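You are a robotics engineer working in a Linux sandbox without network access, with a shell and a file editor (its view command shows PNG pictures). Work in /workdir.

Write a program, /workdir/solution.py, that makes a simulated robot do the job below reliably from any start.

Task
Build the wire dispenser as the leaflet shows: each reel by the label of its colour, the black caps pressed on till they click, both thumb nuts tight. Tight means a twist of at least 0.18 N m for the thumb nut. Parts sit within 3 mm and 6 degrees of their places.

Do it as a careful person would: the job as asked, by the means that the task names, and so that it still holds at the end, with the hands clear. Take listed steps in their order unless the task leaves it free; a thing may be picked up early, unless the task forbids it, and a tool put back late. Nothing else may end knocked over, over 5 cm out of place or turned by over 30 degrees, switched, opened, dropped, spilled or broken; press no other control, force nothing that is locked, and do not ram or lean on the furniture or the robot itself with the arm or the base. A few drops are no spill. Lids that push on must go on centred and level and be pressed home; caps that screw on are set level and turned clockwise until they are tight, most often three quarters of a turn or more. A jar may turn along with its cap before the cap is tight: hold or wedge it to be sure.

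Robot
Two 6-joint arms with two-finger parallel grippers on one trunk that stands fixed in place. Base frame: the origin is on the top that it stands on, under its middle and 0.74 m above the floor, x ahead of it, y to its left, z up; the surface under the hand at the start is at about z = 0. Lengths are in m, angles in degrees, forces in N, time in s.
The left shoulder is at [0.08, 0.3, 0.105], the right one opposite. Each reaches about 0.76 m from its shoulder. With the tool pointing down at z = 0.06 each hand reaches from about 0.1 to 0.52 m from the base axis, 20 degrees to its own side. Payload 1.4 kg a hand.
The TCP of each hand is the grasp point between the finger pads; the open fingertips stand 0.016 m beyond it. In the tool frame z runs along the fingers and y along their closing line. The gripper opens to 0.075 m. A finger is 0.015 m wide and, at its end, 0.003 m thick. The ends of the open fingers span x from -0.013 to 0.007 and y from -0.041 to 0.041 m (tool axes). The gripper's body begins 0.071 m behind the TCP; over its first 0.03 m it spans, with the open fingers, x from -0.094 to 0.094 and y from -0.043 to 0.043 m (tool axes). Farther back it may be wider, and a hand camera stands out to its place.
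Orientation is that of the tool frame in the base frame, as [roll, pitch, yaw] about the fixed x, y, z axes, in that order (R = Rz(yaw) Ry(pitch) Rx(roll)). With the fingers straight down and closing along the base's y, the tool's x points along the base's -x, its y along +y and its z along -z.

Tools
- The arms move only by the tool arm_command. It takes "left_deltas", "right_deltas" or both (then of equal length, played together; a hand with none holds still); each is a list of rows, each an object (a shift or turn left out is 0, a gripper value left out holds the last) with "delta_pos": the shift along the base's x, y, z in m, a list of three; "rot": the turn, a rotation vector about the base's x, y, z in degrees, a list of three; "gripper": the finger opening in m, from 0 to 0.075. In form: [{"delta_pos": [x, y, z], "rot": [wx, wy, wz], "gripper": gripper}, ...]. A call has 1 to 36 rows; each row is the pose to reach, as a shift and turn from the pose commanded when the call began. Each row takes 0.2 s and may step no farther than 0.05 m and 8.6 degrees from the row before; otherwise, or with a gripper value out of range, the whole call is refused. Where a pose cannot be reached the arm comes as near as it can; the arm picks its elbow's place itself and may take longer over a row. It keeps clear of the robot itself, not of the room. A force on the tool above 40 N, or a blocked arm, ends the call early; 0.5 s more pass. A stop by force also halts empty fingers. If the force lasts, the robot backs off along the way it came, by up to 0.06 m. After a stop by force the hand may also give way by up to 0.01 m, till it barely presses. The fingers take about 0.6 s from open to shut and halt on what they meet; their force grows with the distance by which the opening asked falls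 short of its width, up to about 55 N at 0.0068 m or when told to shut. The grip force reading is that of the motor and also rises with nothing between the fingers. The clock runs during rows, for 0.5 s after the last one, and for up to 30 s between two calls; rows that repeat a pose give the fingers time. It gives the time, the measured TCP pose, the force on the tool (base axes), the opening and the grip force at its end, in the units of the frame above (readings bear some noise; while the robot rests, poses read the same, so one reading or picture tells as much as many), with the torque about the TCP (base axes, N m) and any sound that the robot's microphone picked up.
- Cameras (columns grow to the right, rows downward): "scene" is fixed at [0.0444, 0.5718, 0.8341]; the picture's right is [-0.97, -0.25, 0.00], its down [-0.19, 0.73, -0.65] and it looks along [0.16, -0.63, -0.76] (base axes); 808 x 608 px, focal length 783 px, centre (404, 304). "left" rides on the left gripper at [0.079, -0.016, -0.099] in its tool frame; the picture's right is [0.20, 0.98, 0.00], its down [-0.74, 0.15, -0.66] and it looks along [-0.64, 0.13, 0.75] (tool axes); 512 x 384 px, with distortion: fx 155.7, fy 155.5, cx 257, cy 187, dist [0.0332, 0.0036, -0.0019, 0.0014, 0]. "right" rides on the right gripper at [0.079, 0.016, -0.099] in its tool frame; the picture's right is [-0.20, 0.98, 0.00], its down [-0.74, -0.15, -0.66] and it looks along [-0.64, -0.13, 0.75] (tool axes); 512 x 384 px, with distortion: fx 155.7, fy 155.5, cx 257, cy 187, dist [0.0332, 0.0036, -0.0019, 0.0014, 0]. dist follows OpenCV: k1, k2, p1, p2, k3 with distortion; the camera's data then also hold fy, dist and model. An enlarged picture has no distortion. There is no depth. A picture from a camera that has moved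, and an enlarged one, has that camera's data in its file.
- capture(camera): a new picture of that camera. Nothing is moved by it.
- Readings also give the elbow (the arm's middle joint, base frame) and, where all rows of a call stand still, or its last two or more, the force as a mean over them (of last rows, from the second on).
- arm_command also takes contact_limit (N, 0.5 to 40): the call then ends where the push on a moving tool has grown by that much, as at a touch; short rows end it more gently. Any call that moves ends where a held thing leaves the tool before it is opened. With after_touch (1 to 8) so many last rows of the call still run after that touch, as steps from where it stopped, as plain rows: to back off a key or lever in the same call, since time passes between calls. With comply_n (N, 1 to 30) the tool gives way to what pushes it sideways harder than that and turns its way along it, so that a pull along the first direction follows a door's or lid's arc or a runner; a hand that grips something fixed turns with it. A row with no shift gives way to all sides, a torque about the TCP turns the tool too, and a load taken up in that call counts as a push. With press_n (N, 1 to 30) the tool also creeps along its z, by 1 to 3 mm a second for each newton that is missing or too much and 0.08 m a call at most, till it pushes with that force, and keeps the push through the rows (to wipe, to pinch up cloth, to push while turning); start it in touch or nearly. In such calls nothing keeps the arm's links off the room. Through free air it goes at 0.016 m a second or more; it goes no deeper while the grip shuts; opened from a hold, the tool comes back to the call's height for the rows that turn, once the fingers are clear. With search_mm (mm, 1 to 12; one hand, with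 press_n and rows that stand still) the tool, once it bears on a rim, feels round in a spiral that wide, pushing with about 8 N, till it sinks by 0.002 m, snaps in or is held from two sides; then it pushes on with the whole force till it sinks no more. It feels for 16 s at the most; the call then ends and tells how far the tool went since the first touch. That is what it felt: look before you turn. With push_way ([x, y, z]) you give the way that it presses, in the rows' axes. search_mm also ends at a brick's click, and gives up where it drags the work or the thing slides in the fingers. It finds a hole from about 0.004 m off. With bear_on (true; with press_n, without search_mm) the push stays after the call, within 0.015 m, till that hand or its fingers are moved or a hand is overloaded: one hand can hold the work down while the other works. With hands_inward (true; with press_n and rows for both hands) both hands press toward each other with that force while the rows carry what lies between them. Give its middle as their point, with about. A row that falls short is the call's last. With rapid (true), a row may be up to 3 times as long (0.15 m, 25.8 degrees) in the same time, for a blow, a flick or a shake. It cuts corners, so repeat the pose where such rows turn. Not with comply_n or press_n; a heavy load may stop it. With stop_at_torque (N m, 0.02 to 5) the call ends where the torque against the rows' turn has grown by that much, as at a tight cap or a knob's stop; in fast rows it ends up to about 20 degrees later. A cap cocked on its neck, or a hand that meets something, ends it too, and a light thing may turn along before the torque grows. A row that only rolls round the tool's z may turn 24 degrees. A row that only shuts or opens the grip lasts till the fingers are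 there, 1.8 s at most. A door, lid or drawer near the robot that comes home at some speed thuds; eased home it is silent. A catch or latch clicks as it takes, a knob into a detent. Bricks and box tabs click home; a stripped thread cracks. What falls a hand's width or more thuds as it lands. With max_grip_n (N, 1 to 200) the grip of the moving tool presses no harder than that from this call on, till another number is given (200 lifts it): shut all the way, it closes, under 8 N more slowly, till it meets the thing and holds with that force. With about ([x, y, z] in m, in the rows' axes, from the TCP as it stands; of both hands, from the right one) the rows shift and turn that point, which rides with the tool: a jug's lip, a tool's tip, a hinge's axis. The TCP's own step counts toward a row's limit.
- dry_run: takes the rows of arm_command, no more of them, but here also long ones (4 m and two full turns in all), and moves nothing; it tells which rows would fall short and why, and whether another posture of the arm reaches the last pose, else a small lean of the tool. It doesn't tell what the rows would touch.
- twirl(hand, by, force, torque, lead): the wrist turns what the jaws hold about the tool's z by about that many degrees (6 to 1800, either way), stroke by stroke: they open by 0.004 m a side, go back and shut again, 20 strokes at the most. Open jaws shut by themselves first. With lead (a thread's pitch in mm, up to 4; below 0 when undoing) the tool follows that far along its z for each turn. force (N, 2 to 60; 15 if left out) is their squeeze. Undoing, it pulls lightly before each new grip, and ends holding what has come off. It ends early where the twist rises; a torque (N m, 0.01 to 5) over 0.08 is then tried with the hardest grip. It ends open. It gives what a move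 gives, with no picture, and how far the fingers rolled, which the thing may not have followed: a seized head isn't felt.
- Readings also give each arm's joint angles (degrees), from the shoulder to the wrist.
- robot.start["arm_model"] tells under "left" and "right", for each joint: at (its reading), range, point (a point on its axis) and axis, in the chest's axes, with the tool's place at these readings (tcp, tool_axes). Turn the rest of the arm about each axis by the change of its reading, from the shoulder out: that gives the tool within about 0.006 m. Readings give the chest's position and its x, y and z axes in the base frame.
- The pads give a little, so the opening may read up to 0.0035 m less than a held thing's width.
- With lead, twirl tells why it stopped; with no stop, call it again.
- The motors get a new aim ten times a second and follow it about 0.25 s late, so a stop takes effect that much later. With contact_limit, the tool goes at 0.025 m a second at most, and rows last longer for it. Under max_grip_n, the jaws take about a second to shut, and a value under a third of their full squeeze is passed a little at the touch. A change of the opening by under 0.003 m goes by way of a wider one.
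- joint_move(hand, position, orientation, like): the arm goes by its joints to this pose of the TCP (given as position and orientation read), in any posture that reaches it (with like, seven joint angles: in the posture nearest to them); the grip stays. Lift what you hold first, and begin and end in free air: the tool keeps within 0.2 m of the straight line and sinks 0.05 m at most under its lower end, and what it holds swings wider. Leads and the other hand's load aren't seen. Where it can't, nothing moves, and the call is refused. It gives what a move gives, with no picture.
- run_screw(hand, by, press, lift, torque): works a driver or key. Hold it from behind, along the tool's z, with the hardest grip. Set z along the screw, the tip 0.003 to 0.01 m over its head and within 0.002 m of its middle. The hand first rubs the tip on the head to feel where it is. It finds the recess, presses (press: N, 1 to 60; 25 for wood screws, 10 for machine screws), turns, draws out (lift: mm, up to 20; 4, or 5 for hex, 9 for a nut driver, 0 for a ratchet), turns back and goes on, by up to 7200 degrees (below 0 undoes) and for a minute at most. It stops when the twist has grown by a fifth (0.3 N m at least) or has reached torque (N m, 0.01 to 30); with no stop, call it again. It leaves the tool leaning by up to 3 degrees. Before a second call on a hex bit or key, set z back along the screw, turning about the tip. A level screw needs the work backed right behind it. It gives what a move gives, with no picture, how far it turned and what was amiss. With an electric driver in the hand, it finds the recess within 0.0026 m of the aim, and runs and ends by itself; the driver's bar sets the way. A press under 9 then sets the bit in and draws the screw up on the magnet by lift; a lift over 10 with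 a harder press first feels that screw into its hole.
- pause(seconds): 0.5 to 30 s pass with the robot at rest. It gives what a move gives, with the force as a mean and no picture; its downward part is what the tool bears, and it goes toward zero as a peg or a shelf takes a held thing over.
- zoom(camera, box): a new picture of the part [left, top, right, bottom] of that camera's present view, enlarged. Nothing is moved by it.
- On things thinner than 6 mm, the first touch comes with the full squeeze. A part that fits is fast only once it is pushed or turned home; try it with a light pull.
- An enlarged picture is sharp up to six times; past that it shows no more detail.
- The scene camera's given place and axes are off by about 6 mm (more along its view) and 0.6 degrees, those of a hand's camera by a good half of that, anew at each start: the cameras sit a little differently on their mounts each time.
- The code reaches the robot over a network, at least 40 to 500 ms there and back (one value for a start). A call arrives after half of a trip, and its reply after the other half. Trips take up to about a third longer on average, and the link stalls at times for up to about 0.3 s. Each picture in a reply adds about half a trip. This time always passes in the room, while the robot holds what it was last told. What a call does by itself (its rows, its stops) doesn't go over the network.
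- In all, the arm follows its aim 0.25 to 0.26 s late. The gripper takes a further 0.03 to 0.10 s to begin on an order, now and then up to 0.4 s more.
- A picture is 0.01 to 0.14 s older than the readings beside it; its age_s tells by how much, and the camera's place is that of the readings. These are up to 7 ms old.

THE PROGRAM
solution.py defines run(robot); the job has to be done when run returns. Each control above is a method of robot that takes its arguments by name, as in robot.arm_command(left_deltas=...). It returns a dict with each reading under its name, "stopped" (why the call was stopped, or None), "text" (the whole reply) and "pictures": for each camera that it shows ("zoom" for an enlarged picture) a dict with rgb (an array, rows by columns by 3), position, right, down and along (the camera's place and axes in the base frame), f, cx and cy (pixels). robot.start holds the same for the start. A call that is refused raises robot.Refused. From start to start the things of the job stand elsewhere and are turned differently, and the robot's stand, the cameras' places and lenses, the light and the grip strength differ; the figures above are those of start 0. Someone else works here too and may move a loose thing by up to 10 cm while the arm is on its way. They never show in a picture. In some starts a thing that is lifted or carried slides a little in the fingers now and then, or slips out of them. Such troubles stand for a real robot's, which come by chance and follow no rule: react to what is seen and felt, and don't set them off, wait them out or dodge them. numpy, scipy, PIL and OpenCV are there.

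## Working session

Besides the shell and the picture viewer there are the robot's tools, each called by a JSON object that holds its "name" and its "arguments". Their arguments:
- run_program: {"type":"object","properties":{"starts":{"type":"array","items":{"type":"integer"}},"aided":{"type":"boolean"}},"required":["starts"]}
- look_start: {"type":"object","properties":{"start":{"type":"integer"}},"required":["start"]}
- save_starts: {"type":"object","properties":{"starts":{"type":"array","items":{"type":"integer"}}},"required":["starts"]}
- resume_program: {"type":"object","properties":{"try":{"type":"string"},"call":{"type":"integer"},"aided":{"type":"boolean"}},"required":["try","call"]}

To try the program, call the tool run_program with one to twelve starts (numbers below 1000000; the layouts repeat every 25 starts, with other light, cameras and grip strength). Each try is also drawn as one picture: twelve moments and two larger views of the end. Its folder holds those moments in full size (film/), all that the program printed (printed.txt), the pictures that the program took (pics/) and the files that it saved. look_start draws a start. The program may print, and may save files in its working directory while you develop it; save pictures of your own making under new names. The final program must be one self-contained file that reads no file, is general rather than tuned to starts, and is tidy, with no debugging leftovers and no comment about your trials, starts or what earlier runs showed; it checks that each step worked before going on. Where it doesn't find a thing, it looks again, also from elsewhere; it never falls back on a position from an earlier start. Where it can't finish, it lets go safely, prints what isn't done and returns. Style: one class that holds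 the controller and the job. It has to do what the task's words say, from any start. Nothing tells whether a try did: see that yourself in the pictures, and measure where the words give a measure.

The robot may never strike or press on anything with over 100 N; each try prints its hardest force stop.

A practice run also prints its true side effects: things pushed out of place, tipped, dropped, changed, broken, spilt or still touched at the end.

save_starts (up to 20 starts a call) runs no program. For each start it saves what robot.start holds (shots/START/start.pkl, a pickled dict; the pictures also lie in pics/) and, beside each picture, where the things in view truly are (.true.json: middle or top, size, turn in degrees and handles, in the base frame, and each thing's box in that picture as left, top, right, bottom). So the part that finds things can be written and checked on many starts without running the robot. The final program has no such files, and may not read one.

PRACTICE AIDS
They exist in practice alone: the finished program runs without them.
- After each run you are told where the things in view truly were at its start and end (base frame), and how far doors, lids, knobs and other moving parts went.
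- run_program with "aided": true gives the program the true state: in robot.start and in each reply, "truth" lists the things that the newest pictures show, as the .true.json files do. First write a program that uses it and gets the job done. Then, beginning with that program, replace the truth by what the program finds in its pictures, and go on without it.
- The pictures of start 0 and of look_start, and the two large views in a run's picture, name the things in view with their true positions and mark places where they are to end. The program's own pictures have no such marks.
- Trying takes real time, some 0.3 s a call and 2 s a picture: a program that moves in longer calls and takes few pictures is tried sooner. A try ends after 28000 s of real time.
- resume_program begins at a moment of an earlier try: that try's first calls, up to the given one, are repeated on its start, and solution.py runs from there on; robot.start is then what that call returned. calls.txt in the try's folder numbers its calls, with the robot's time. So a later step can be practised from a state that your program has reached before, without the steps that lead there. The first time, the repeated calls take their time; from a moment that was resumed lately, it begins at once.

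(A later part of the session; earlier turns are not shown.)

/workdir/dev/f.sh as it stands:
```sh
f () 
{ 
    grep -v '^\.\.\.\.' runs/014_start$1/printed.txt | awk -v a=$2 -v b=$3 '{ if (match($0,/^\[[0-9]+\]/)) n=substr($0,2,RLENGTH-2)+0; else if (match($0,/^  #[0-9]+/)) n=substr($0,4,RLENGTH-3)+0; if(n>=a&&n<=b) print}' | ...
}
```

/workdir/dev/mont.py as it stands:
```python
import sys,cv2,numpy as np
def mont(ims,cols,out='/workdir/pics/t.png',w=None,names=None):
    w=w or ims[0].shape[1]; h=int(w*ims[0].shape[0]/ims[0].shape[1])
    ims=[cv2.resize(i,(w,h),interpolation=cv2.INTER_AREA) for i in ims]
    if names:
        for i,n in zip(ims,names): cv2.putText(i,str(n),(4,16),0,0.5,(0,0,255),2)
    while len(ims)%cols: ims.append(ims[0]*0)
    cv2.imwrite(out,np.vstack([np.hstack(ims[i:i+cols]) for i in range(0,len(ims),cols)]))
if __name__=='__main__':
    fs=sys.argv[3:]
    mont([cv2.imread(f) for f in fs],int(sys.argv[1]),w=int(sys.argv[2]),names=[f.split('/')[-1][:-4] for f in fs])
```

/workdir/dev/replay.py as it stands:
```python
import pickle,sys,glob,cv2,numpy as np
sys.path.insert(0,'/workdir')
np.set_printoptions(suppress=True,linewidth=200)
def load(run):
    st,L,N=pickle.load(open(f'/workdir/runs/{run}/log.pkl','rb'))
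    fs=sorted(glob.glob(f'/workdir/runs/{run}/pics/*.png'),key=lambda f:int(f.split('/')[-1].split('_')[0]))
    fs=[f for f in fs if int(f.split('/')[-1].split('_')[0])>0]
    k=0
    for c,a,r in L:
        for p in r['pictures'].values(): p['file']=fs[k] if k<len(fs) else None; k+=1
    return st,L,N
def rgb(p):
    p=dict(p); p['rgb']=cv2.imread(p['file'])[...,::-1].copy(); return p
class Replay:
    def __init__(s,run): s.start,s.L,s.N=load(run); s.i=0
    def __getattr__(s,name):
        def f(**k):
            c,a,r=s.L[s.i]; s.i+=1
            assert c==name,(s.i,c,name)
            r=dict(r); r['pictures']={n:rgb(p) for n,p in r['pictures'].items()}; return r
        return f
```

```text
truly, at the start (base frame, m): felt washer middle [0.219, 0.016, 0.004], turned 180.0 degrees; blue wire reel middle [0.365, 0.169, 0.015], turned -105.0 degrees; felt washer middle [0.149, -0.194, 0.004], turned 83.0 degrees; green wire reel middle [0.467, 0.111, 0.015], turned 56.0 degrees; nylon roller middle [0.203, -0.285, 0.007], turned -99.0 degrees; felt washer middle [0.325, 0.086, 0.004], turned -174.0 degrees; red wire reel middle [0.3, 0.26, 0.015], turned 5.0 degrees; nylon roller middle [0.263, -0.445, 0.007], turned -178.0 degrees; roller guard middle [0.474, -0.384, 0.015], turned -89.0 degrees; spindle cap middle [0.205, -0.22, 0.008], turned -124.0 degrees; spindle cap middle [0.256, -0.33, 0.008], turned 115.0 degrees; spindle cap middle [0.416, -0.32, 0.008], turned -112.0 degrees; thumb nut middle [0.207, -0.334, 0.007], turned 180.0 degrees; thumb nut middle [0.318, -0.376, 0.007], turned 38.0 degrees; yellow jig peg middle [0.405, 0.341, 0.027], turned 90.0 degrees; yellow jig peg middle [0.355, 0.341, 0.027], turned 90.0 degrees
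truly, at the end (base frame, m): felt washer middle [0.422, -0.045, 0.022], turned 112.0 degrees; blue wire reel middle [0.423, -0.045, 0.041], turned -144.0 degrees; nylon roller middle [0.311, -0.159, 0.025], turned 43.0 degrees; green wire reel middle [0.424, -0.13, 0.041], turned 50.0 degrees; nylon roller middle [0.311, -0.101, 0.025], turned 8.0 degrees; red wire reel middle [0.423, -0.215, 0.041], turned -105.0 degrees; roller guard middle [0.323, -0.13, 0.036], turned 90.0 degrees; spindle cap middle [0.423, -0.215, 0.065], turned -109.0 degrees; spindle cap middle [0.423, -0.045, 0.065], turned 156.0 degrees; spindle cap middle [0.423, -0.13, 0.065], turned -70.0 degrees; thumb nut middle [0.323, -0.192, 0.046], turned -59.0 degrees; thumb nut middle [0.323, -0.068, 0.046], turned 158.0 degrees; teal t-shirt middle [0.212, -0.789, 0.022]; red jig peg middle [0.305, 0.389, 0.027], turned 90.0 degrees; peg holder middle [0.355, 0.755, 0.011], turned -90.0 degrees
] [5.6, 0.6, 3.5] 0.0238
[781]     settle [-1.5 -0.5  0.4]
[782]     settle [-0.2 -0.8  0.9]
[784]   stroke 114 [ 1.9 -0.7  4.3] [-0.29, 0.31, 0.09] [5.6, 0.8, 4.0] 0.0241
[787]     settle [-2.6 -1.1  0.2]
[788]     settle [-0.  -0.3  0.5]
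[790]   stroke 114 [ 2.  -0.3  4.3] [-0.24, 0.19, 0.05] [5.1, 0.7, 3.1] 0.0238
[793]     settle [-2.9 -1.5  1.5]
[794]     settle [0.7 0.5 0.1]
[796]   stroke 114 [ 2.2 -0.9  4. ] [-0.17, 0.05, 0.13] [4.0, -0.3, 4.7] 0.0236
[799]     settle [-2.3 -1.4  1.1]
[800]     settle [-1.2 -0.1 -0.3]
  #802 t=1673.9 arm_command: stopped in row 6 (right hand): | stopped in row 6 (right hand): the torque grew by the amount asked; the commanded pose is now the measured one
[802]   stroke -92 [ 3.7 -1.3  4.2] [-0.01, 0.15, -0.22] [0.8, 0.6, 0.2] 0.0239
[805]     settle [-2.3 -1.2  1.8]
[806]     settle [ 0.1 -0.1 -0.7]
  #808 t=1685.1 arm_command: stopped in row 3 (right hand): | stopped in row 3 (right hand): the torque grew by the amount asked; the commanded pose is now the measured one
[808]   stroke -70 [ 3.6 -1.4  3.4] [-0.06, 0.14, -0.43] [3.8, 3.2, 2.4] 0.0249
[812] sight right 185 51 [0.32 0.22 0.4  3.32 5.47 1.4 ] [-0.5 -0.2 -0.1] [-0.07  0.04 -0.04]
[813] seated thumb nut 0.98 [ 0.3 -0.1 -1.6] [ 0.2  0.2 -0. ]
The wire dispenser is built.
cpu 173
................................................................................................................................................................................................................................................................................................................................................................................................................................................................................................................................................................................................................................................................................................................................................................................................................................................................................................................................................................................................................................................................................................................................................................................................................................................

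start 40: the program ran to its end; ended at 1507 s after 732 calls; force stops 0; side effects: none; picture: runs/017_start40/film.png
truly, at the start (base frame, m): felt washer middle [0.194, -0.111, 0.004], turned -123.0 degrees; blue wire reel middle [0.489, 0.122, 0.015], turned 110.0 degrees; nylon roller middle [0.379, -0.428, 0.007], turned -107.0 degrees; felt washer middle [0.368, -0.076, 0.004], turned 25.0 degrees; green wire reel middle [0.468, -0.031, 0.015], turned -164.0 degrees; nylon roller middle [0.342, -0.539, 0.007], turned -88.0 degrees; felt washer middle [0.346, 0.022, 0.004], turned -110.0 degrees; red wire reel middle [0.099, 0.01, 0.015], turned -50.0 degrees; nylon roller middle [0.121, -0.606, 0.007], turned -45.0 degrees; roller guard middle [0.481, -0.581, 0.015], turned -99.0 degrees; spindle cap middle [0.222, -0.445, 0.008], turned 68.0 degrees; spindle cap middle [0.193, -0.363, 0.008], turned -36.0 degrees; spindle cap middle [0.327, -0.488, 0.008], turned 65.0 degrees; thumb nut middle [0.152, -0.531, 0.007], turned 44.0 degrees; thumb nut middle [0.477, -0.459, 0.007], turned 33.0 degrees; red jig peg middle [0.405, 0.239, 0.027], turned 90.0 degrees
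truly, at the end (base frame, m): felt washer middle [0.423, -0.195, 0.022], turned -149.0 degrees; blue wire reel middle [0.423, -0.195, 0.041], turned 97.0 degrees; nylon roller middle [0.311, -0.251, 0.025], turned -60.0 degrees; felt washer middle [0.423, -0.28, 0.022], turned -8.0 degrees; green wire reel middle [0.423, -0.28, 0.041], turned 165.0 degrees; felt washer middle [0.422, -0.365, 0.022], turned -154.0 degrees; red wire reel middle [0.423, -0.365, 0.041], turned -37.0 degrees; nylon roller middle [0.312, -0.309, 0.025], turned 104.0 degrees; roller guard middle [0.322, -0.28, 0.036], turned 90.0 degrees; spindle cap middle [0.423, -0.195, 0.065], turned 139.0 degrees; spindle cap middle [0.423, -0.365, 0.065], turned -6.0 degrees; spindle cap middle [0.423, -0.28, 0.065], turned 107.0 degrees; thumb nut middle [0.323, -0.218, 0.046], turned -176.0 degrees; thumb nut middle [0.323, -0.342, 0.046], turned 108.0 degrees; teal t-shirt middle [0.212, -0.939, 0.022]
2.2, 0.1, 0.8] 0.0243
[699]     settle [-2.1 -0.9  1.2]
[700]     settle [-0.4 -0.   0.5]
[702]   stroke 81 [-0.2  2.1  4. ] [-0.2, -0.25, 0.06] [1.0, -0.4, 3.9] 0.024
[705]     settle [-1.8  0.3  1.2]
[706]     settle [ 0.4 -0.   0.8]
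[708]   stroke 81 [-0.   1.9  4.4] [-0.18, -0.28, 0.05] [1.0, 0.0, 5.0] 0.0241
[711]     settle [-2.8  0.7  1.8]
[712]     settle [-0.4 -0.5 -0.4]
[714]   stroke 80 [0.2 2.4 3.4] [-0.18, -0.35, 0.06] [-2.9, -0.2, 2.4] 0.0242
[717]     settle [-2.5  0.9  1.6]
[718]     settle [ 0.4 -0.1  0.4]
  #720 t=1482.7 arm_command: stopped in row 10 (right hand) | stopped in row 10 (right hand): the torque grew by the amount asked; the commanded pose is now the measured one
[720]   stroke -148 [-2.  -1.3  4.9] [-0.11, -0.05, -0.1] [1.0, 1.1, 2.4] 0.0243
[723]     settle [-2.5 -0.5  0.9]
[724]     settle [0.8 0.7 0.6]
  #726 t=1494.5 arm_command: stopped in row 3 (right hand): | stopped in row 3 (right hand): the torque grew by the amount asked; the commanded pose is now the measured one
[726]   stroke -111 [-1.1 -2.6  5.1] [-0.05, 0.04, -0.24] [2.8, 1.6, 2.3] 0.0239
[730] sight right 186 39 [ 0.48  0.35  0.94  4.47 10.3   2.59] [-0.4 -0.2  0.3] [ 0.06  0.01 -0.02]
[731] seated thumb nut 0.98 [ 0.2 -0.2  0. ] [0.2 0.1 0. ]
The wire dispenser is built.
cpu 162
................................................................................................................................................................................................................................................................................................................................................................................................................................................................................................................................................................................................................................................................................................................................................................................................................................................................................................................................................................................................................................................................................................................................................................................................................................................

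start 41: the program ran to its end; ended at 1519 s after 729 calls; force stops 0; side effects: none; picture: runs/017_start41/film.png
truly, at the start (base frame, m): felt washer middle [0.338, 0.173, 0.004], turned -90.0 degrees; blue wire reel middle [0.323, 0.055, 0.015], turned -83.0 degrees; nylon roller middle [0.257, -0.323, 0.007], turned 148.0 degrees; felt washer middle [0.248, -0.011, 0.004], turned -43.0 degrees; green wire reel middle [0.586, 0.135, 0.015], turned -98.0 degrees; nylon roller middle [0.265, -0.443, 0.007], turned 28.0 degrees; felt washer middle [0.169, -0.058, 0.004], turned 79.0 degrees; red wire reel middle [0.18, 0.104, 0.015], turned -25.0 degrees; nylon roller middle [0.335, -0.471, 0.007], turned -77.0 degrees; roller guard middle [0.48, -0.439, 0.015], turned -83.0 degrees; spindle cap middle [0.187, -0.347, 0.008], turned 104.0 degrees; spindle cap middle [0.35, -0.418, 0.008], turned 24.0 degrees; spindle cap middle [0.374, -0.376, 0.008], turned -93.0 degrees; thumb nut middle [0.31, -0.552, 0.007], turned -58.0 degrees; thumb nut middle [0.29, -0.378, 0.007], turned 113.0 degrees; yellow jig peg middle [0.405, 0.291, 0.027], turned 90.0 degrees
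truly, at the end (base frame, m): blue wire reel middle [0.423, -0.095, 0.041], turned -107.0 degrees; nylon roller middle [0.312, -0.209, 0.025], turned -156.0 degrees; green wire reel middle [0.422, -0.18, 0.041], turned 100.0 degrees; nylon roller middle [0.334, -0.18, 0.025], turned 88.0 degrees; red wire reel middle [0.423, -0.265, 0.041], turned -95.0 degrees; nylon roller middle [0.312, -0.151, 0.025], turned 35.0 degrees; roller guard middle [0.323, -0.181, 0.036], turned 90.0 degrees; spindle cap middle [0.423, -0.265, 0.065], turned 159.0 degrees; spindle cap middle [0.423, -0.095, 0.065], turned 91.0 degrees; spindle cap middle [0.423, -0.18, 0.065], turned -31.0 degrees; thumb nut middle [0.323, -0.242, 0.046], turned 71.0 degrees; thumb nut middle [0.323, -0.118, 0.046], turned -134.0 degrees; teal t-shirt middle [0.212, -0.839, 0.022]; peg holder middle [0.355, 0.705, 0.011], turned -90.0 degrees
.05] [-1.3, -1.2, 0.1] 0.024
[695]     settle [-2.7  0.1  1.2]
[696]     settle [0.  0.1 0.3]
[698]   stroke 104 [-0.2  0.5  3.7] [-0.12, -0.22, 0.03] [-3.2, -0.8, -0.1] 0.024
[701]     settle [-2.6  0.5  1.4]
[702]     settle [ 0.5 -0.4 -0.7]
[704]   stroke 104 [-0.3  1.7  2.8] [0.07, 0.13, 0.06] [-2.1, -0.8, 0.0] 0.024
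[707]     settle [-2.2 -0.9  1.9]
[708]     settle [-0.3  0.  -0. ]
[710]   stroke 104 [-0.1  0.8  3.2] [0.0, 0.19, 0.08] [-2.9, -1.5, -0.3] 0.0242
[713]     settle [-2.9 -0.5  0.2]
[714]     settle [ 0.8 -0.5  0.1]
  #716 t=1494.6 arm_command: stopped in row 6 (right hand): | stopped in row 6 (right hand): the torque grew by the amount asked; the commanded pose is now the measured one
[716]   stroke -107 [ 0.  -3.   3.9] [0.1, 0.06, -0.14] [-0.8, 0.2, -0.5] 0.024
[719]     settle [-3.  -1.8  0.1]
[720]     settle [0.7 0.5 0.8]
  #722 t=1506.1 arm_command: stopped in row 3 (right hand): | stopped in row 3 (right hand): the torque grew by the amount asked; the commanded pose is now the measured one
[722]   stroke -82 [ 0.2 -1.4  5.2] [0.06, 0.04, -0.34] [-2.3, 1.0, 0.2] 0.0246
[726] sight right 155 49 [0.3  0.26 0.44 3.56 5.42 1.8 ] [-1.1  0.4 -0.4] [-0.    0.05  0.14]
[727] seated thumb nut 1.0 [-0.1 -0.1 -1. ] [0.4 0.  0. ]
The wire dispenser is built.
cpu 132
................................................................................................................................................................................................................................................................................................................................................................................................................................................................................................................................................................................................................................................................................................................................................................................................................................................................................................................................................................................................................................................................................................................................................................................................................................................

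start 42: the program ran to its end; ended at 1979 s after 821 calls; force stops 0; side effects: none; picture: runs/017_start42/film.png
truly, at the start (base frame, m): felt washer middle [0.275, -0.37, 0.004], turned -24.0 degrees; blue wire reel middle [0.211, 0.16, 0.015], turned -72.0 degrees; nylon roller middle [0.47, -0.342, 0.007], turned -13.0 degrees; felt washer middle [0.221, -0.015, 0.004], turned -1.0 degrees; green wire reel middle [0.472, 0.149, 0.015], turned -134.0 degrees; nylon roller middle [0.491, -0.078, 0.007], turned 19.0 degrees; felt washer middle [0.409, 0.041, 0.004], turned -102.0 degrees; red wire reel middle [0.299, 0.133, 0.015], turned -161.0 degrees; nylon roller middle [0.195, -0.404, 0.007], turned 164.0 degrees; roller guard middle [0.461, -0.465, 0.015], turned -87.0 degrees; spindle cap middle [0.288, -0.424, 0.008], turned -161.0 degrees; spindle cap middle [0.36, -0.379, 0.008], turned 68.0 degrees; spindle cap middle [0.406, -0.346, 0.008], turned 131.0 degrees; thumb nut middle [0.354, -0.479, 0.007], turned -132.0 degrees; yellow jig peg middle [0.405, 0.291, 0.027], turned 90.0 degrees; red jig peg middle [0.405, 0.339, 0.027], turned 90.0 degrees
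truly, at the end (base frame, m): felt washer middle [0.423, -0.18, 0.022], turned 11.0 degrees; blue wire reel middle [0.423, -0.095, 0.041], turned -100.0 degrees; nylon roller middle [0.312, -0.151, 0.025], turned 23.0 degrees; felt washer middle [0.423, -0.094, 0.022], turned -62.0 degrees; green wire reel middle [0.424, -0.18, 0.041], turned -163.0 degrees; nylon roller middle [0.311, -0.209, 0.025], turned 41.0 degrees; felt washer middle [0.423, -0.265, 0.022], turned -110.0 degrees; red wire reel middle [0.423, -0.265, 0.041], turned 142.0 degrees; nylon roller middle [0.335, -0.18, 0.025], turned -121.0 degrees; roller guard middle [0.323, -0.181, 0.036], turned 90.0 degrees; spindle cap middle [0.423, -0.18, 0.065], turned -56.0 degrees; spindle cap middle [0.423, -0.095, 0.065], turned 126.0 degrees; spindle cap middle [0.423, -0.265, 0.065], turned -170.0 degrees; thumb nut middle [0.323, -0.118, 0.046], turned -4.0 degrees; thumb nut middle [0.323, -0.242, 0.046], turned -2.0 degrees; teal t-shirt middle [0.212, -0.839, 0.022]
tle [-2.5 -0.2  3. ]
[787]     settle [ 0.3  0.2 -1.9]
[789]   stroke 104 [-1.   1.1  1.7] [-0.04, 0.21, 0.07] [4.6, 0.4, 2.1] 0.0241
[792]     settle [-3.5 -0.8  2.2]
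[793]     settle [-1.   0.5 -0.7]
[795]   stroke 104 [-1.1  1.   2.6] [-0.05, 0.07, 0.06] [3.9, -0.6, 3.4] 0.0242
[798]     settle [-3.3 -0.7  0.6]
[799]     settle [ 0.8  0.9 -0.3]
[801]   stroke 104 [-0.8  1.3  3.2] [0.06, -0.25, 0.06] [1.3, -1.7, 1.7] 0.024
[804]     settle [-1.8 -0.7  2. ]
[805]     settle [-1.6  0.5 -1.3]
[806]     settle [ 0.9 -0.8  1.3]
  #808 t=1949.8 arm_command: stopped in row 7 (right hand): | stopped in row 7 (right hand): the torque grew by the amount asked; the commanded pose is now the measured one
[808]   stroke -110 [-0.5 -3.9  4.7] [0.04, 0.07, -0.16] [1.0, 1.1, 2.7] 0.0241
[811]     settle [-1.9 -0.7  2.4]
[812]     settle [ 1.1 -0.1 -0.8]
  #814 t=1963.0 arm_command: stopped in row 3 (right hand): | stopped in row 3 (right hand): the torque grew by the amount asked; the commanded pose is now the measured one
[814]   stroke -82 [ 0.5 -2.3  2.6] [-0.05, -0.06, -0.26] [1.7, 2.3, 3.1] 0.0245
[818] sight right 163 53 [0.34 0.26 0.47 3.64 6.22 1.73] [-1.3  0.1 -0.2] [-0.01  0.05 -0.08]
[819] seated thumb nut 0.98 [-0.1 -0.1  0.8] [ 0.2 -0.  -0. ]
The wire dispenser is built.
cpu 138
................................................................................................................................................................................................................................................................................................................................................................................................................................................................................................................................................................................................................................................................................................................................................................................................................................................................................................................................................................................................................................................................................................................................................................................................................................................

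start 43: the program ran to its end; ended at 1341 s after 699 calls; force stops 0; side effects: none; picture: runs/017_start43/film.png
truly, at the start (base frame, m): felt washer middle [0.234, -0.342, 0.004], turned 20.0 degrees; blue wire reel middle [0.304, 0.044, 0.015], turned 5.0 degrees; nylon roller middle [0.339, -0.401, 0.007], turned -122.0 degrees; felt washer middle [0.125, -0.106, 0.004], turned -25.0 degrees; green wire reel middle [0.451, -0.002, 0.015], turned -149.0 degrees; nylon roller middle [0.283, -0.43, 0.007], turned 142.0 degrees; felt washer middle [0.218, -0.096, 0.004], turned -99.0 degrees; red wire reel middle [0.151, 0.066, 0.015], turned -113.0 degrees; nylon roller middle [0.207, -0.166, 0.007], turned -50.0 degrees; roller guard middle [0.47, -0.456, 0.015], turned -90.0 degrees; spindle cap middle [0.185, -0.283, 0.008], turned -23.0 degrees; spindle cap middle [0.29, -0.366, 0.008], turned -23.0 degrees; spindle cap middle [0.401, -0.344, 0.008], turned -169.0 degrees; thumb nut middle [0.216, -0.489, 0.007], turned -156.0 degrees; thumb nut middle [0.369, -0.53, 0.007], turned 132.0 degrees; yellow jig peg middle [0.405, 0.291, 0.027], turned 90.0 degrees
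truly, at the end (base frame, m): felt washer middle [0.424, -0.264, 0.022], turned 38.0 degrees; blue wire reel middle [0.422, -0.095, 0.041], turned -17.0 degrees; nylon roller middle [0.311, -0.151, 0.025], turned 4.0 degrees; green wire reel middle [0.423, -0.18, 0.041], turned -124.0 degrees; nylon roller middle [0.311, -0.209, 0.025], turned -109.0 degrees; felt washer middle [0.423, -0.18, 0.022], turned -132.0 degrees; red wire reel middle [0.423, -0.265, 0.041], turned 176.0 degrees; nylon roller middle [0.334, -0.18, 0.025], turned -70.0 degrees; roller guard middle [0.322, -0.181, 0.036], turned 90.0 degrees; spindle cap middle [0.423, -0.18, 0.065], turned 3.0 degrees; spindle cap middle [0.423, -0.095, 0.065], turned 38.0 degrees; spindle cap middle [0.423, -0.265, 0.065], turned -111.0 degrees; thumb nut middle [0.323, -0.118, 0.046], turned 5.0 degrees; thumb nut middle [0.323, -0.242, 0.046], turned -88.0 degrees; teal t-shirt middle [0.212, -0.839, 0.022]
3 [-1.1  1.5  3.4] [0.02, -0.01, 0.06] [3.3, 0.1, 1.1] 0.024
[666]     settle [-2.2 -0.6  1.1]
[667]     settle [-0.2  0.6  0.7]
[669]   stroke 103 [-1.   1.5  3.8] [0.02, -0.25, 0.08] [0.7, -0.4, 3.2] 0.0238
[672]     settle [-1.3 -0.1  0.8]
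[674]   stroke 103 [-1.4  1.7  4.4] [-0.03, -0.11, 0.07] [2.2, -0.5, 1.5] 0.0238
[677]     settle [-2.6 -0.9  1.7]
[678]     settle [-0.5  0.4  0.6]
[680]   stroke 103 [-1.3  1.8  3.7] [0.04, 0.13, 0.12] [2.8, -0.5, 3.8] 0.0242
[683]     settle [-2.3 -0.7  2.2]
[684]     settle [-0.2 -0.2 -0.4]
  #686 t=1317.7 arm_command: stopped in row 9 (right hand): | stopped in row 9 (right hand): the torque grew by the amount asked; the commanded pose is now the measured one
[686]   stroke -125 [-0.6 -2.9  3.7] [0.01, 0.05, -0.1] [2.5, 0.6, 1.5] 0.024
[689]     settle [-2.4 -0.7  1.9]
[690]     settle [-0.5  1.1 -0.6]
  #692 t=1328.9 arm_command: stopped in row 4 (right hand): | stopped in row 4 (right hand): the torque grew by the amount asked; the commanded pose is now the measured one
[692]   stroke -89 [ 0.4 -0.7  3.5] [0.0, -0.06, -0.24] [3.4, 1.5, 3.2] 0.024
[696] sight right 139 38 [0.39 0.33 0.72 4.58 8.07 2.19] [-1.3  0.5  0.6] [0.05 0.07 0.13]
[697] seated thumb nut 0.99 [-0.6  0.1  0.5] [-0.2 -0.4 -0. ]
The wire dispenser is built.
cpu 127
................................................................................................................................................................................................................................................................................................................................................................................................................................................................................................................................................................................................................................................................................................................................................................................................................................................................................................................................................................................................................................................................................................................................................................................................................................................

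start 44: the program ran to its end; ended at 1654 s after 778 calls; force stops 0; side effects: none; picture: runs/017_start44/film.png
truly, at the start (base frame, m): felt washer middle [0.212, -0.164, 0.004], turned 136.0 degrees; blue wire reel middle [0.406, 0.316, 0.015], turned -81.0 degrees; nylon roller middle [0.129, -0.071, 0.007], turned -84.0 degrees; felt washer middle [0.16, 0.182, 0.004], turned -141.0 degrees; green wire reel middle [0.435, 0.138, 0.015], turned -138.0 degrees; nylon roller middle [0.552, -0.376, 0.007], turned -145.0 degrees; felt washer middle [0.177, 0.066, 0.004], turned -180.0 degrees; red wire reel middle [0.26, 0.202, 0.015], turned 7.0 degrees; nylon roller middle [0.501, -0.135, 0.007], turned -100.0 degrees; roller guard middle [0.463, -0.378, 0.015], turned -89.0 degrees; spindle cap middle [0.123, -0.165, 0.008], turned 162.0 degrees; spindle cap middle [0.273, -0.3, 0.008], turned 48.0 degrees; spindle cap middle [0.329, -0.247, 0.008], turned 54.0 degrees; thumb nut middle [0.295, -0.388, 0.007], turned -105.0 degrees; thumb nut middle [0.348, -0.327, 0.007], turned 13.0 degrees; yellow jig peg middle [0.405, 0.391, 0.027], turned 90.0 degrees
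truly, at the end (base frame, m): blue wire reel middle [0.423, 0.005, 0.041], turned -110.0 degrees; nylon roller middle [0.334, -0.08, 0.025], turned -106.0 degrees; felt washer middle [0.423, -0.164, 0.022], turned -93.0 degrees; green wire reel middle [0.424, -0.08, 0.041], turned -161.0 degrees; nylon roller middle [0.312, -0.051, 0.025], turned -90.0 degrees; red wire reel middle [0.423, -0.165, 0.041], turned -36.0 degrees; nylon roller middle [0.311, -0.109, 0.025], turned -23.0 degrees; roller guard middle [0.324, -0.079, 0.036], turned 90.0 degrees; spindle cap middle [0.423, -0.08, 0.065], turned 167.0 degrees; spindle cap middle [0.423, 0.005, 0.065], turned 104.0 degrees; spindle cap middle [0.423, -0.165, 0.065], turned 108.0 degrees; thumb nut middle [0.323, -0.018, 0.046], turned 24.0 degrees; thumb nut middle [0.323, -0.142, 0.046], turned 115.0 degrees; teal t-shirt middle [0.212, -0.739, 0.022]; red jig peg middle [0.305, 0.439, 0.027], turned 90.0 degrees; blue jig peg middle [0.305, 0.391, 0.027], turned 90.0 degrees
 0.05] [3.7, 0.0, 0.3] 0.0242
[744]     settle [-3.1 -2.2  0.6]
[745]     settle [0.2 0.2 0.6]
[747]   stroke 124 [0.1 0.2 4.1] [0.14, -0.3, 0.03] [-0.1, -1.2, 0.6] 0.0236
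[750]     settle [-2.7 -2.3  0.3]
[751]     settle [0.4 0.8 0.8]
[753]   stroke 123 [-0.5  1.1  4. ] [0.2, -0.15, 0.06] [-2.8, -3.0, 0.2] 0.0236
[756]     settle [-3.1 -1.7  2. ]
[757]     settle [ 0.3 -0.7 -0.8]
[759]   stroke 123 [-0.5  1.1  3.8] [0.09, 0.0, 0.08] [2.9, 0.3, 0.9] 0.0238
[762]     settle [-3.1 -1.9  1. ]
[763]     settle [-0.6 -0.2  0.5]
  #765 t=1627.6 arm_command: stopped in row 9 (right hand): | stopped in row 9 (right hand): the torque grew by the amount asked; the commanded pose is now the measured one
[765]   stroke -103 [ 0.5 -1.4  4.5] [0.01, -0.06, -0.06] [-1.5, 0.0, 1.4] 0.0238
[768]     settle [-3.1 -2.6  1.8]
[769]     settle [ 0.1  0.1 -0.6]
  #771 t=1640.0 arm_command: stopped in row 3 (right hand): | stopped in row 3 (right hand): the torque grew by the amount asked; the commanded pose is now the measured one
[771]   stroke -68 [ 0.9 -1.4  3.5] [-0.04, -0.01, -0.25] [2.7, 3.0, 2.7] 0.024
[775] sight right 205 54 [0.3  0.21 0.39 2.82 5.14 1.3 ] [-2.1 -0.3  0.7] [ 0.    0.   -0.09]
[776] seated thumb nut 0.98 [-0.4 -0.1  0.8] [ 0.  -0.2  0. ]
The wire dispenser is built.
cpu 142
................................................................................................................................................................................................................................................................................................................................................................................................................................................................................................................................................................................................................................................................................................................................................................................................................................................................................................................................................................................................................................................................................................................................................................................................................................................

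start 45: the program ran to its end; ended at 1808 s after 795 calls; force stops 0; side effects: none; picture: runs/017_start45/film.png
truly, at the start (base frame, m): felt washer middle [0.243, 0.133, 0.004], turned -83.0 degrees; blue wire reel middle [0.418, 0.168, 0.015], turned -171.0 degrees; nylon roller middle [0.338, -0.462, 0.007], turned 173.0 degrees; felt washer middle [0.231, 0.281, 0.004], turned -64.0 degrees; green wire reel middle [0.523, 0.229, 0.015], turned 72.0 degrees; nylon roller middle [0.182, -0.141, 0.007], turned 65.0 degrees; felt washer middle [0.175, -0.052, 0.004], turned -13.0 degrees; red wire reel middle [0.33, 0.111, 0.015], turned -34.0 degrees; nylon roller middle [0.323, -0.296, 0.007], turned 156.0 degrees; roller guard middle [0.457, -0.361, 0.015], turned -89.0 degrees; spindle cap middle [0.263, -0.262, 0.008], turned -132.0 degrees; spindle cap middle [0.24, -0.208, 0.008], turned 114.0 degrees; spindle cap middle [0.392, -0.292, 0.008], turned -76.0 degrees; thumb nut middle [0.135, -0.247, 0.007], turned 153.0 degrees; thumb nut middle [0.256, -0.405, 0.007], turned -74.0 degrees; yellow jig peg middle [0.405, 0.391, 0.027], turned 90.0 degrees
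truly, at the end (base frame, m): blue wire reel middle [0.423, 0.005, 0.041], turned 141.0 degrees; nylon roller middle [0.311, -0.109, 0.025], turned -71.0 degrees; felt washer middle [0.423, -0.164, 0.022], turned -120.0 degrees; green wire reel middle [0.423, -0.081, 0.041], turned -9.0 degrees; red wire reel middle [0.423, -0.164, 0.041], turned -72.0 degrees; nylon roller middle [0.312, -0.051, 0.025], turned -117.0 degrees; roller guard middle [0.324, -0.079, 0.036], turned 90.0 degrees; spindle cap middle [0.423, 0.005, 0.065], turned -102.0 degrees; spindle cap middle [0.423, -0.08, 0.065], turned 117.0 degrees; spindle cap middle [0.423, -0.165, 0.065], turned -41.0 degrees; thumb nut middle [0.323, -0.142, 0.046], turned -139.0 degrees; thumb nut middle [0.323, -0.018, 0.046], turned 68.0 degrees; teal t-shirt middle [0.212, -0.739, 0.022]
.6, -1.9, 4.0] 0.0246
[761]     settle [-1.7 -1.4  0.8]
[762]     settle [ 0.2 -0.3  0.9]
[764]   stroke 121 [ 1.2 -2.   4.7] [0.01, -0.19, 0.05] [1.5, -1.7, 4.4] 0.0244
[767]     settle [-1.4 -1.4  2.3]
[768]     settle [-0.  -0.4  0.4]
[770]   stroke 121 [ 1.  -1.6  2.5] [0.15, 0.05, 0.08] [4.7, -1.9, 1.9] 0.0244
[773]     settle [-3.  -1.   1.2]
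[774]     settle [0.7 0.3 0.6]
[776]   stroke 121 [ 1.3 -2.3  4.4] [0.31, -0.23, 0.09] [3.5, -3.5, 1.8] 0.0245
[779]     settle [-2.  -1.6  2.6]
[780]     settle [-0.5  0.3 -0.4]
  #782 t=1779.3 arm_command: stopped in row 9 (right hand): | stopped in row 9 (right hand): the torque grew by the amount asked; the commanded pose is now the measured one
[782]   stroke -105 [ 1.8 -1.8  3.4] [-0.11, 0.11, -0.14] [-0.4, -0.1, -0.7] 0.0239
[785]     settle [-2.6 -1.5  1. ]
[786]     settle [ 0.  -0.8  1. ]
  #788 t=1792.6 arm_command: stopped in row 3 (right hand): | stopped in row 3 (right hand): the torque grew by the amount asked; the commanded pose is now the measured one
[788]   stroke -71 [ 1.6 -2.7  5.4] [-0.02, 0.15, -0.17] [0.2, -0.4, 1.2] 0.0238
[792] sight right 191 54 [0.31 0.22 0.42 2.97 5.41 1.38] [-1.6 -0.3  0.2] [ 0.04  0.04 -0.05]
[793] seated thumb nut 0.99 [ 0.3 -0.1 -1.1] [0.1 0.2 0. ]
The wire dispenser is built.
cpu 201
................................................................................................................................................................................................................................................................................................................................................................................................................................................................................................................................................................................................................................................................................................................................................................................................................................................................................................................................................................................................................................................................................................................................................................................................................................................
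```

```bash
cd /workdir && cp solution.py dev/sol017.py && cp -r src dev/src017
sed -i 's/runs\/014_start\$1/runs\/${R:-017}_start$1/' dev/f.sh; . dev/f.sh; for s in 34 35 36 37 38 39 40 41 42 43 44 45; do echo "== $s"; grep -h "LOST\|Stopped\|left the\|aside\|reach\|meet\|Refus\|thud\|heard" runs/017_start$s/printed.txt | grep -v "snap" | cut -c1-170; done
```

```text
== 34
[146] aside [0.244 0.024 0.014]
== 35
== 36
  #524 t=917.1 arm_command: stopped in row 9 (right hand): | stopped in row 9 (right hand): the held thing left the tool; the commanded pose is now the measured one
[534] LOST thumb nut
Stopped: the thumb nut will not go home.
[1181] aside [ 0.204 -0.082  0.018]
== 37
== 38
== 39
[274] aside [0.204 0.032 0.018]
  #293 t=570.2 arm_command: stopped in row 8 (right hand): | stopped in row 8 (right hand): the held thing left the tool; the commanded pose is now the measured one
[293] LOST red reel
== 40
  #46 t=78.9 arm_command: None | left hand out of reach, approached as far as the arm can: row 5 (row 5: joint 4 at its end (1 is at the shoulder); short by 0.009 m and 2
  #49 t=81.1 arm_command: None | left hand out of reach, approached as far as the arm can: row 4 (row 4: joint 4 at its end (1 is at the shoulder); short by 0.01 m and 7.
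  #52 t=83.0 arm_command: None | left hand out of reach, approached as far as the arm can: row 2 (row 2: joint 4 at its end (1 is at the shoulder); short by 0.005 m and 4
== 41
[210] aside [0.131 0.02  0.015]
== 42
== 43
== 44
== 45
  #301 t=598.3 arm_command: stopped in row 7 (right hand): | stopped in row 7 (right hand): the held thing left the tool; the commanded pose is now the measured one
[301] LOST black cap
  #651 t=1378.0 arm_command: stopped in row 8 (right hand): | stopped in row 8 (right hand): the held thing left the tool; the commanded pose is now the measured one
[661] LOST thumb nut
```

```bash
cd /workdir && . dev/f.sh; f 36 510 700 190 | grep -v "settle\|stroke\|sight" | head -60; echo ...; f 36 700 1190 190 | grep -v "settle\|stroke\|sight" | head -40; cat dev/pic.py
```

```text
[514] seated guard 0.76 [ 0.6 -0.   0.3] [-0.   0.1  0.3]
[514] ===== thumb nut [-0.052  0.062] 891.8
[514] pick thumb nut [ 0.221 -0.417  0.   ] right -36 6 0.0 direct
[517] loose thumb nut 0.88 [ 215.8 -415.5    0.8] [-0.1  0.1  0.2] -0.0
[519] loose thumb nut 0.86 [ 215.5 -415.1    0.2] [-0.3  0.5  0.6] -0.0
[521]     down [-0.  -0.4 -0.9]
[522] take -52 12 0.0249 [1.4, -0.8, 0.4]
  #524 t=917.1 arm_command: stopped in row 9 (right hand): | stopped in row 9 (right hand): the held thing left the tool
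[530] seated thumb nut 0.32 [ 0.  -0.  -2.2] [-0. -0. -0.]
[534] seated thumb nut 0.27 [-0.1 -0.1 -1.9] [0.  0.1 0. ]
[534] LOST thumb nut
[551] survey 
   felt washer:  
   blue reel:  
   green reel:  
   red reel:  
   black cap: 0.55@0.078,0.386 
   nylon roller: 0.57@0.521,-0.077 0.57@0.521,-0.011 0.56@0.522,-0.226 
   guard:  
   thumb nut: 1.00@0.391,-0.401 0.95@0.289,-0.395
[551] pick thumb nut [ 0.391 -0.401  0.   ] right -17 6 0.0 direct
[554] loose thumb nut 0.91 [ 385.2 -399.8    0.8] [-0.1  0.1  0.2] -0.0
[556] loose thumb nut 0.84 [ 385.3 -400.     0. ] [-0.4  0.2  0.5] -0.0
[558]     down [ 1.1  0.7 -0.2]
[559] take -17 12 0.0247 [0.1, 0.2, 0.5]
[562] held 0.99 0 [ 1.7  0.3 18.6] [ 0.6  0.3 -0.5] 1.6
[564] line [ -0.8   3.2 -24.9] [0. 0. 0.] [-0.6, 0.5, 1.7]
[568] held 1.0 0 [ 2.1  0.4 18.2] [ 0.4  0.1 -0.4] 0.3
[570] line [ -1.1   1.8 -13.8] [0. 0. 0.] [-1.7, -0.5, -0.4]
[572] held 1.0 0 [ 2.2  0.4 18.1] [ 0.1  0.  -0.1] 0.1
[574] line [ -0.    0.2 -13.6] [0. 0. 0.] [0.8, 1.0, 0.7]
[576] held 0.98 0 [ 2.5  0.5 18.1] [ 0.3  0.1 -0. ] 0.7
[578] line [-0.9  1.1 -7.6] [0. 0. 0.] [-0.3, -0.9, 3.7]
  #652 t=1281.1 arm_command: stopped in row 6 (right hand): | stopped in row 6 (right hand): the torque grew by the amount asked
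  #659 t=1295.0 arm_command: stopped in row 3 (right hand): | stopped in row 3 (right hand): the torque grew by the amount asked
[664] seated thumb nut 1.0 [0.4 0.3 1.1] [0.1 0.5 0. ]
[664] ===== thumb nut [-0.052 -0.062] 1298.0
[664] pick thumb nut [ 0.289 -0.395  0.   ] right -22 6 0.0 direct
[667] loose thumb nut 0.81 [ 284.8 -395.3   -3. ] [ 0.3 -0.2 -0.6] 0.0
[669] loose thumb nut 0.86 [ 285.1 -394.8   -3.5] [-0. -0. -0.] 0.0
[672]     down [-0.2  0.3  0.6]
[673] take -23 6 0.0245 [-2.3, 1.8, 0.2]
[676] held 0.93 0 [-0.2  0.2 20.1] [0.2 0.2 0.2] 0.5
[678] line [ -0.2   1.8 -22. ] [0. 0. 0.] [-1.8, -1.1, -0.2]
[682] held 0.95 0 [-0.1  0.2 19.9] [ 0.1 -0.  -0.2] 0.1
[684] line [ -0.3  -0.6 -14.6] [0. 0. 0.] [0.8, 0.6, 0.7]
[686] held 0.94 0 [-0.1  0.2 20. ] [-0.1  0.1  0.1] 0.1
[688] line [-0.3  0.1  3.2] [0. 0. 0.] [0.6, 1.0, 6.4]
...
[801] seated thumb nut 0.98 [ 0.2  0.  -2.8] [-0.1  0.1 -0. ]
[805]     down [1.3 0.4 0.8]
[806] take 121 6 0.0242 [0.8, 0.6, -0.2]
[808] held 0.96 0 [-1.9  0.1 18.4] [-1.4  0.1 -1.7] 0.4
[810] line [-0.4 -0.6  3.8] [0. 0. 0.] [-0.6, 1.0, 6.9]
[927] seated thumb nut 0.96 [ 0.2  0.  -2.7] [-0.1  0.1  0. ]
[931]     down [ 0.5 -1.5 -0.5]
[932] take 121 6 0.0244 [-1.6, -0.6, 0.0]
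[934] held 0.98 0 [-1.9  0.2 18.2] [-0.1  0.2 -0.8] 0.0
[936] line [-0.4 -0.2  3.4] [0. 0. 0.] [1.3, 1.3, 6.0]
[1051] seated thumb nut 0.98 [ 0.4  0.1 -2.7] [-0.2  0.3  0. ]
[1055]     down [ 0.5  0.2 -0.5]
[1056] take 121 6 0.0241 [3.0, 2.4, 1.4]
[1058] held 0.93 0 [ 0.5  0.1 18.6] [ 0.8  0.1 -0.2] 0.8
[1060] line [-0.4 -0.1  4. ] [0. 0. 0.] [-2.9, -1.6, 4.2]
[1172] seated thumb nut 0.97 [ 0.6  0.2 -3.3] [-0.1  0.3 -0. ]
[1176]     down [ 0.8 -0.5  0.2]
[1177] take 121 6 0.0242 [2.8, 2.0, 2.5]
[1179] held 0.99 0 [-1.   0.1 18.7] [ 0.   0.1 -0.9] 0.4
[1181] line [-0.7  0.3  3.8] [0. 0. 0.] [-0.5, -0.5, 5.7]
Stopped: the thumb nut will not go home.
[1181] aside [ 0.204 -0.082  0.018]
[1183] held 0.91 0 [-0.7  0.2 18.4] [ 0.2  0.1 -0.3] 0.3
Not fitted: thumb nut.
cpu 192
"""pic.py run call call ... : montage of the pictures taken in these calls (1-based)"""
import sys
from replay import *
from mont import mont
st,L,N=load(sys.argv[1])
ims=[];names=[]
for a in sys.argv[2:]:
    if ':' in a:
        lo,hi=map(int,a.split(':')); idx=range(lo,hi+1)
    else: idx=[int(a)]
    for i in idx:
        for p in L[i-1][2]['pictures'].values():
            ims.append(cv2.imread(p['file'])); names.append(i)
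n=len(ims); cols=1 if n==1 else 2 if n<=4 else 3 if n<=9 else 4
mont([cv2.resize(i,(512,384)) if n>1 else i for i in ims],cols,w=None if cols<4 else 400,names=names)
print(n)
```

```bash
cd /workdir/dev && python3 pic.py 017_start36 517 519 562 576 666 667 669 676 686 801 808 664
```

```text
12
```

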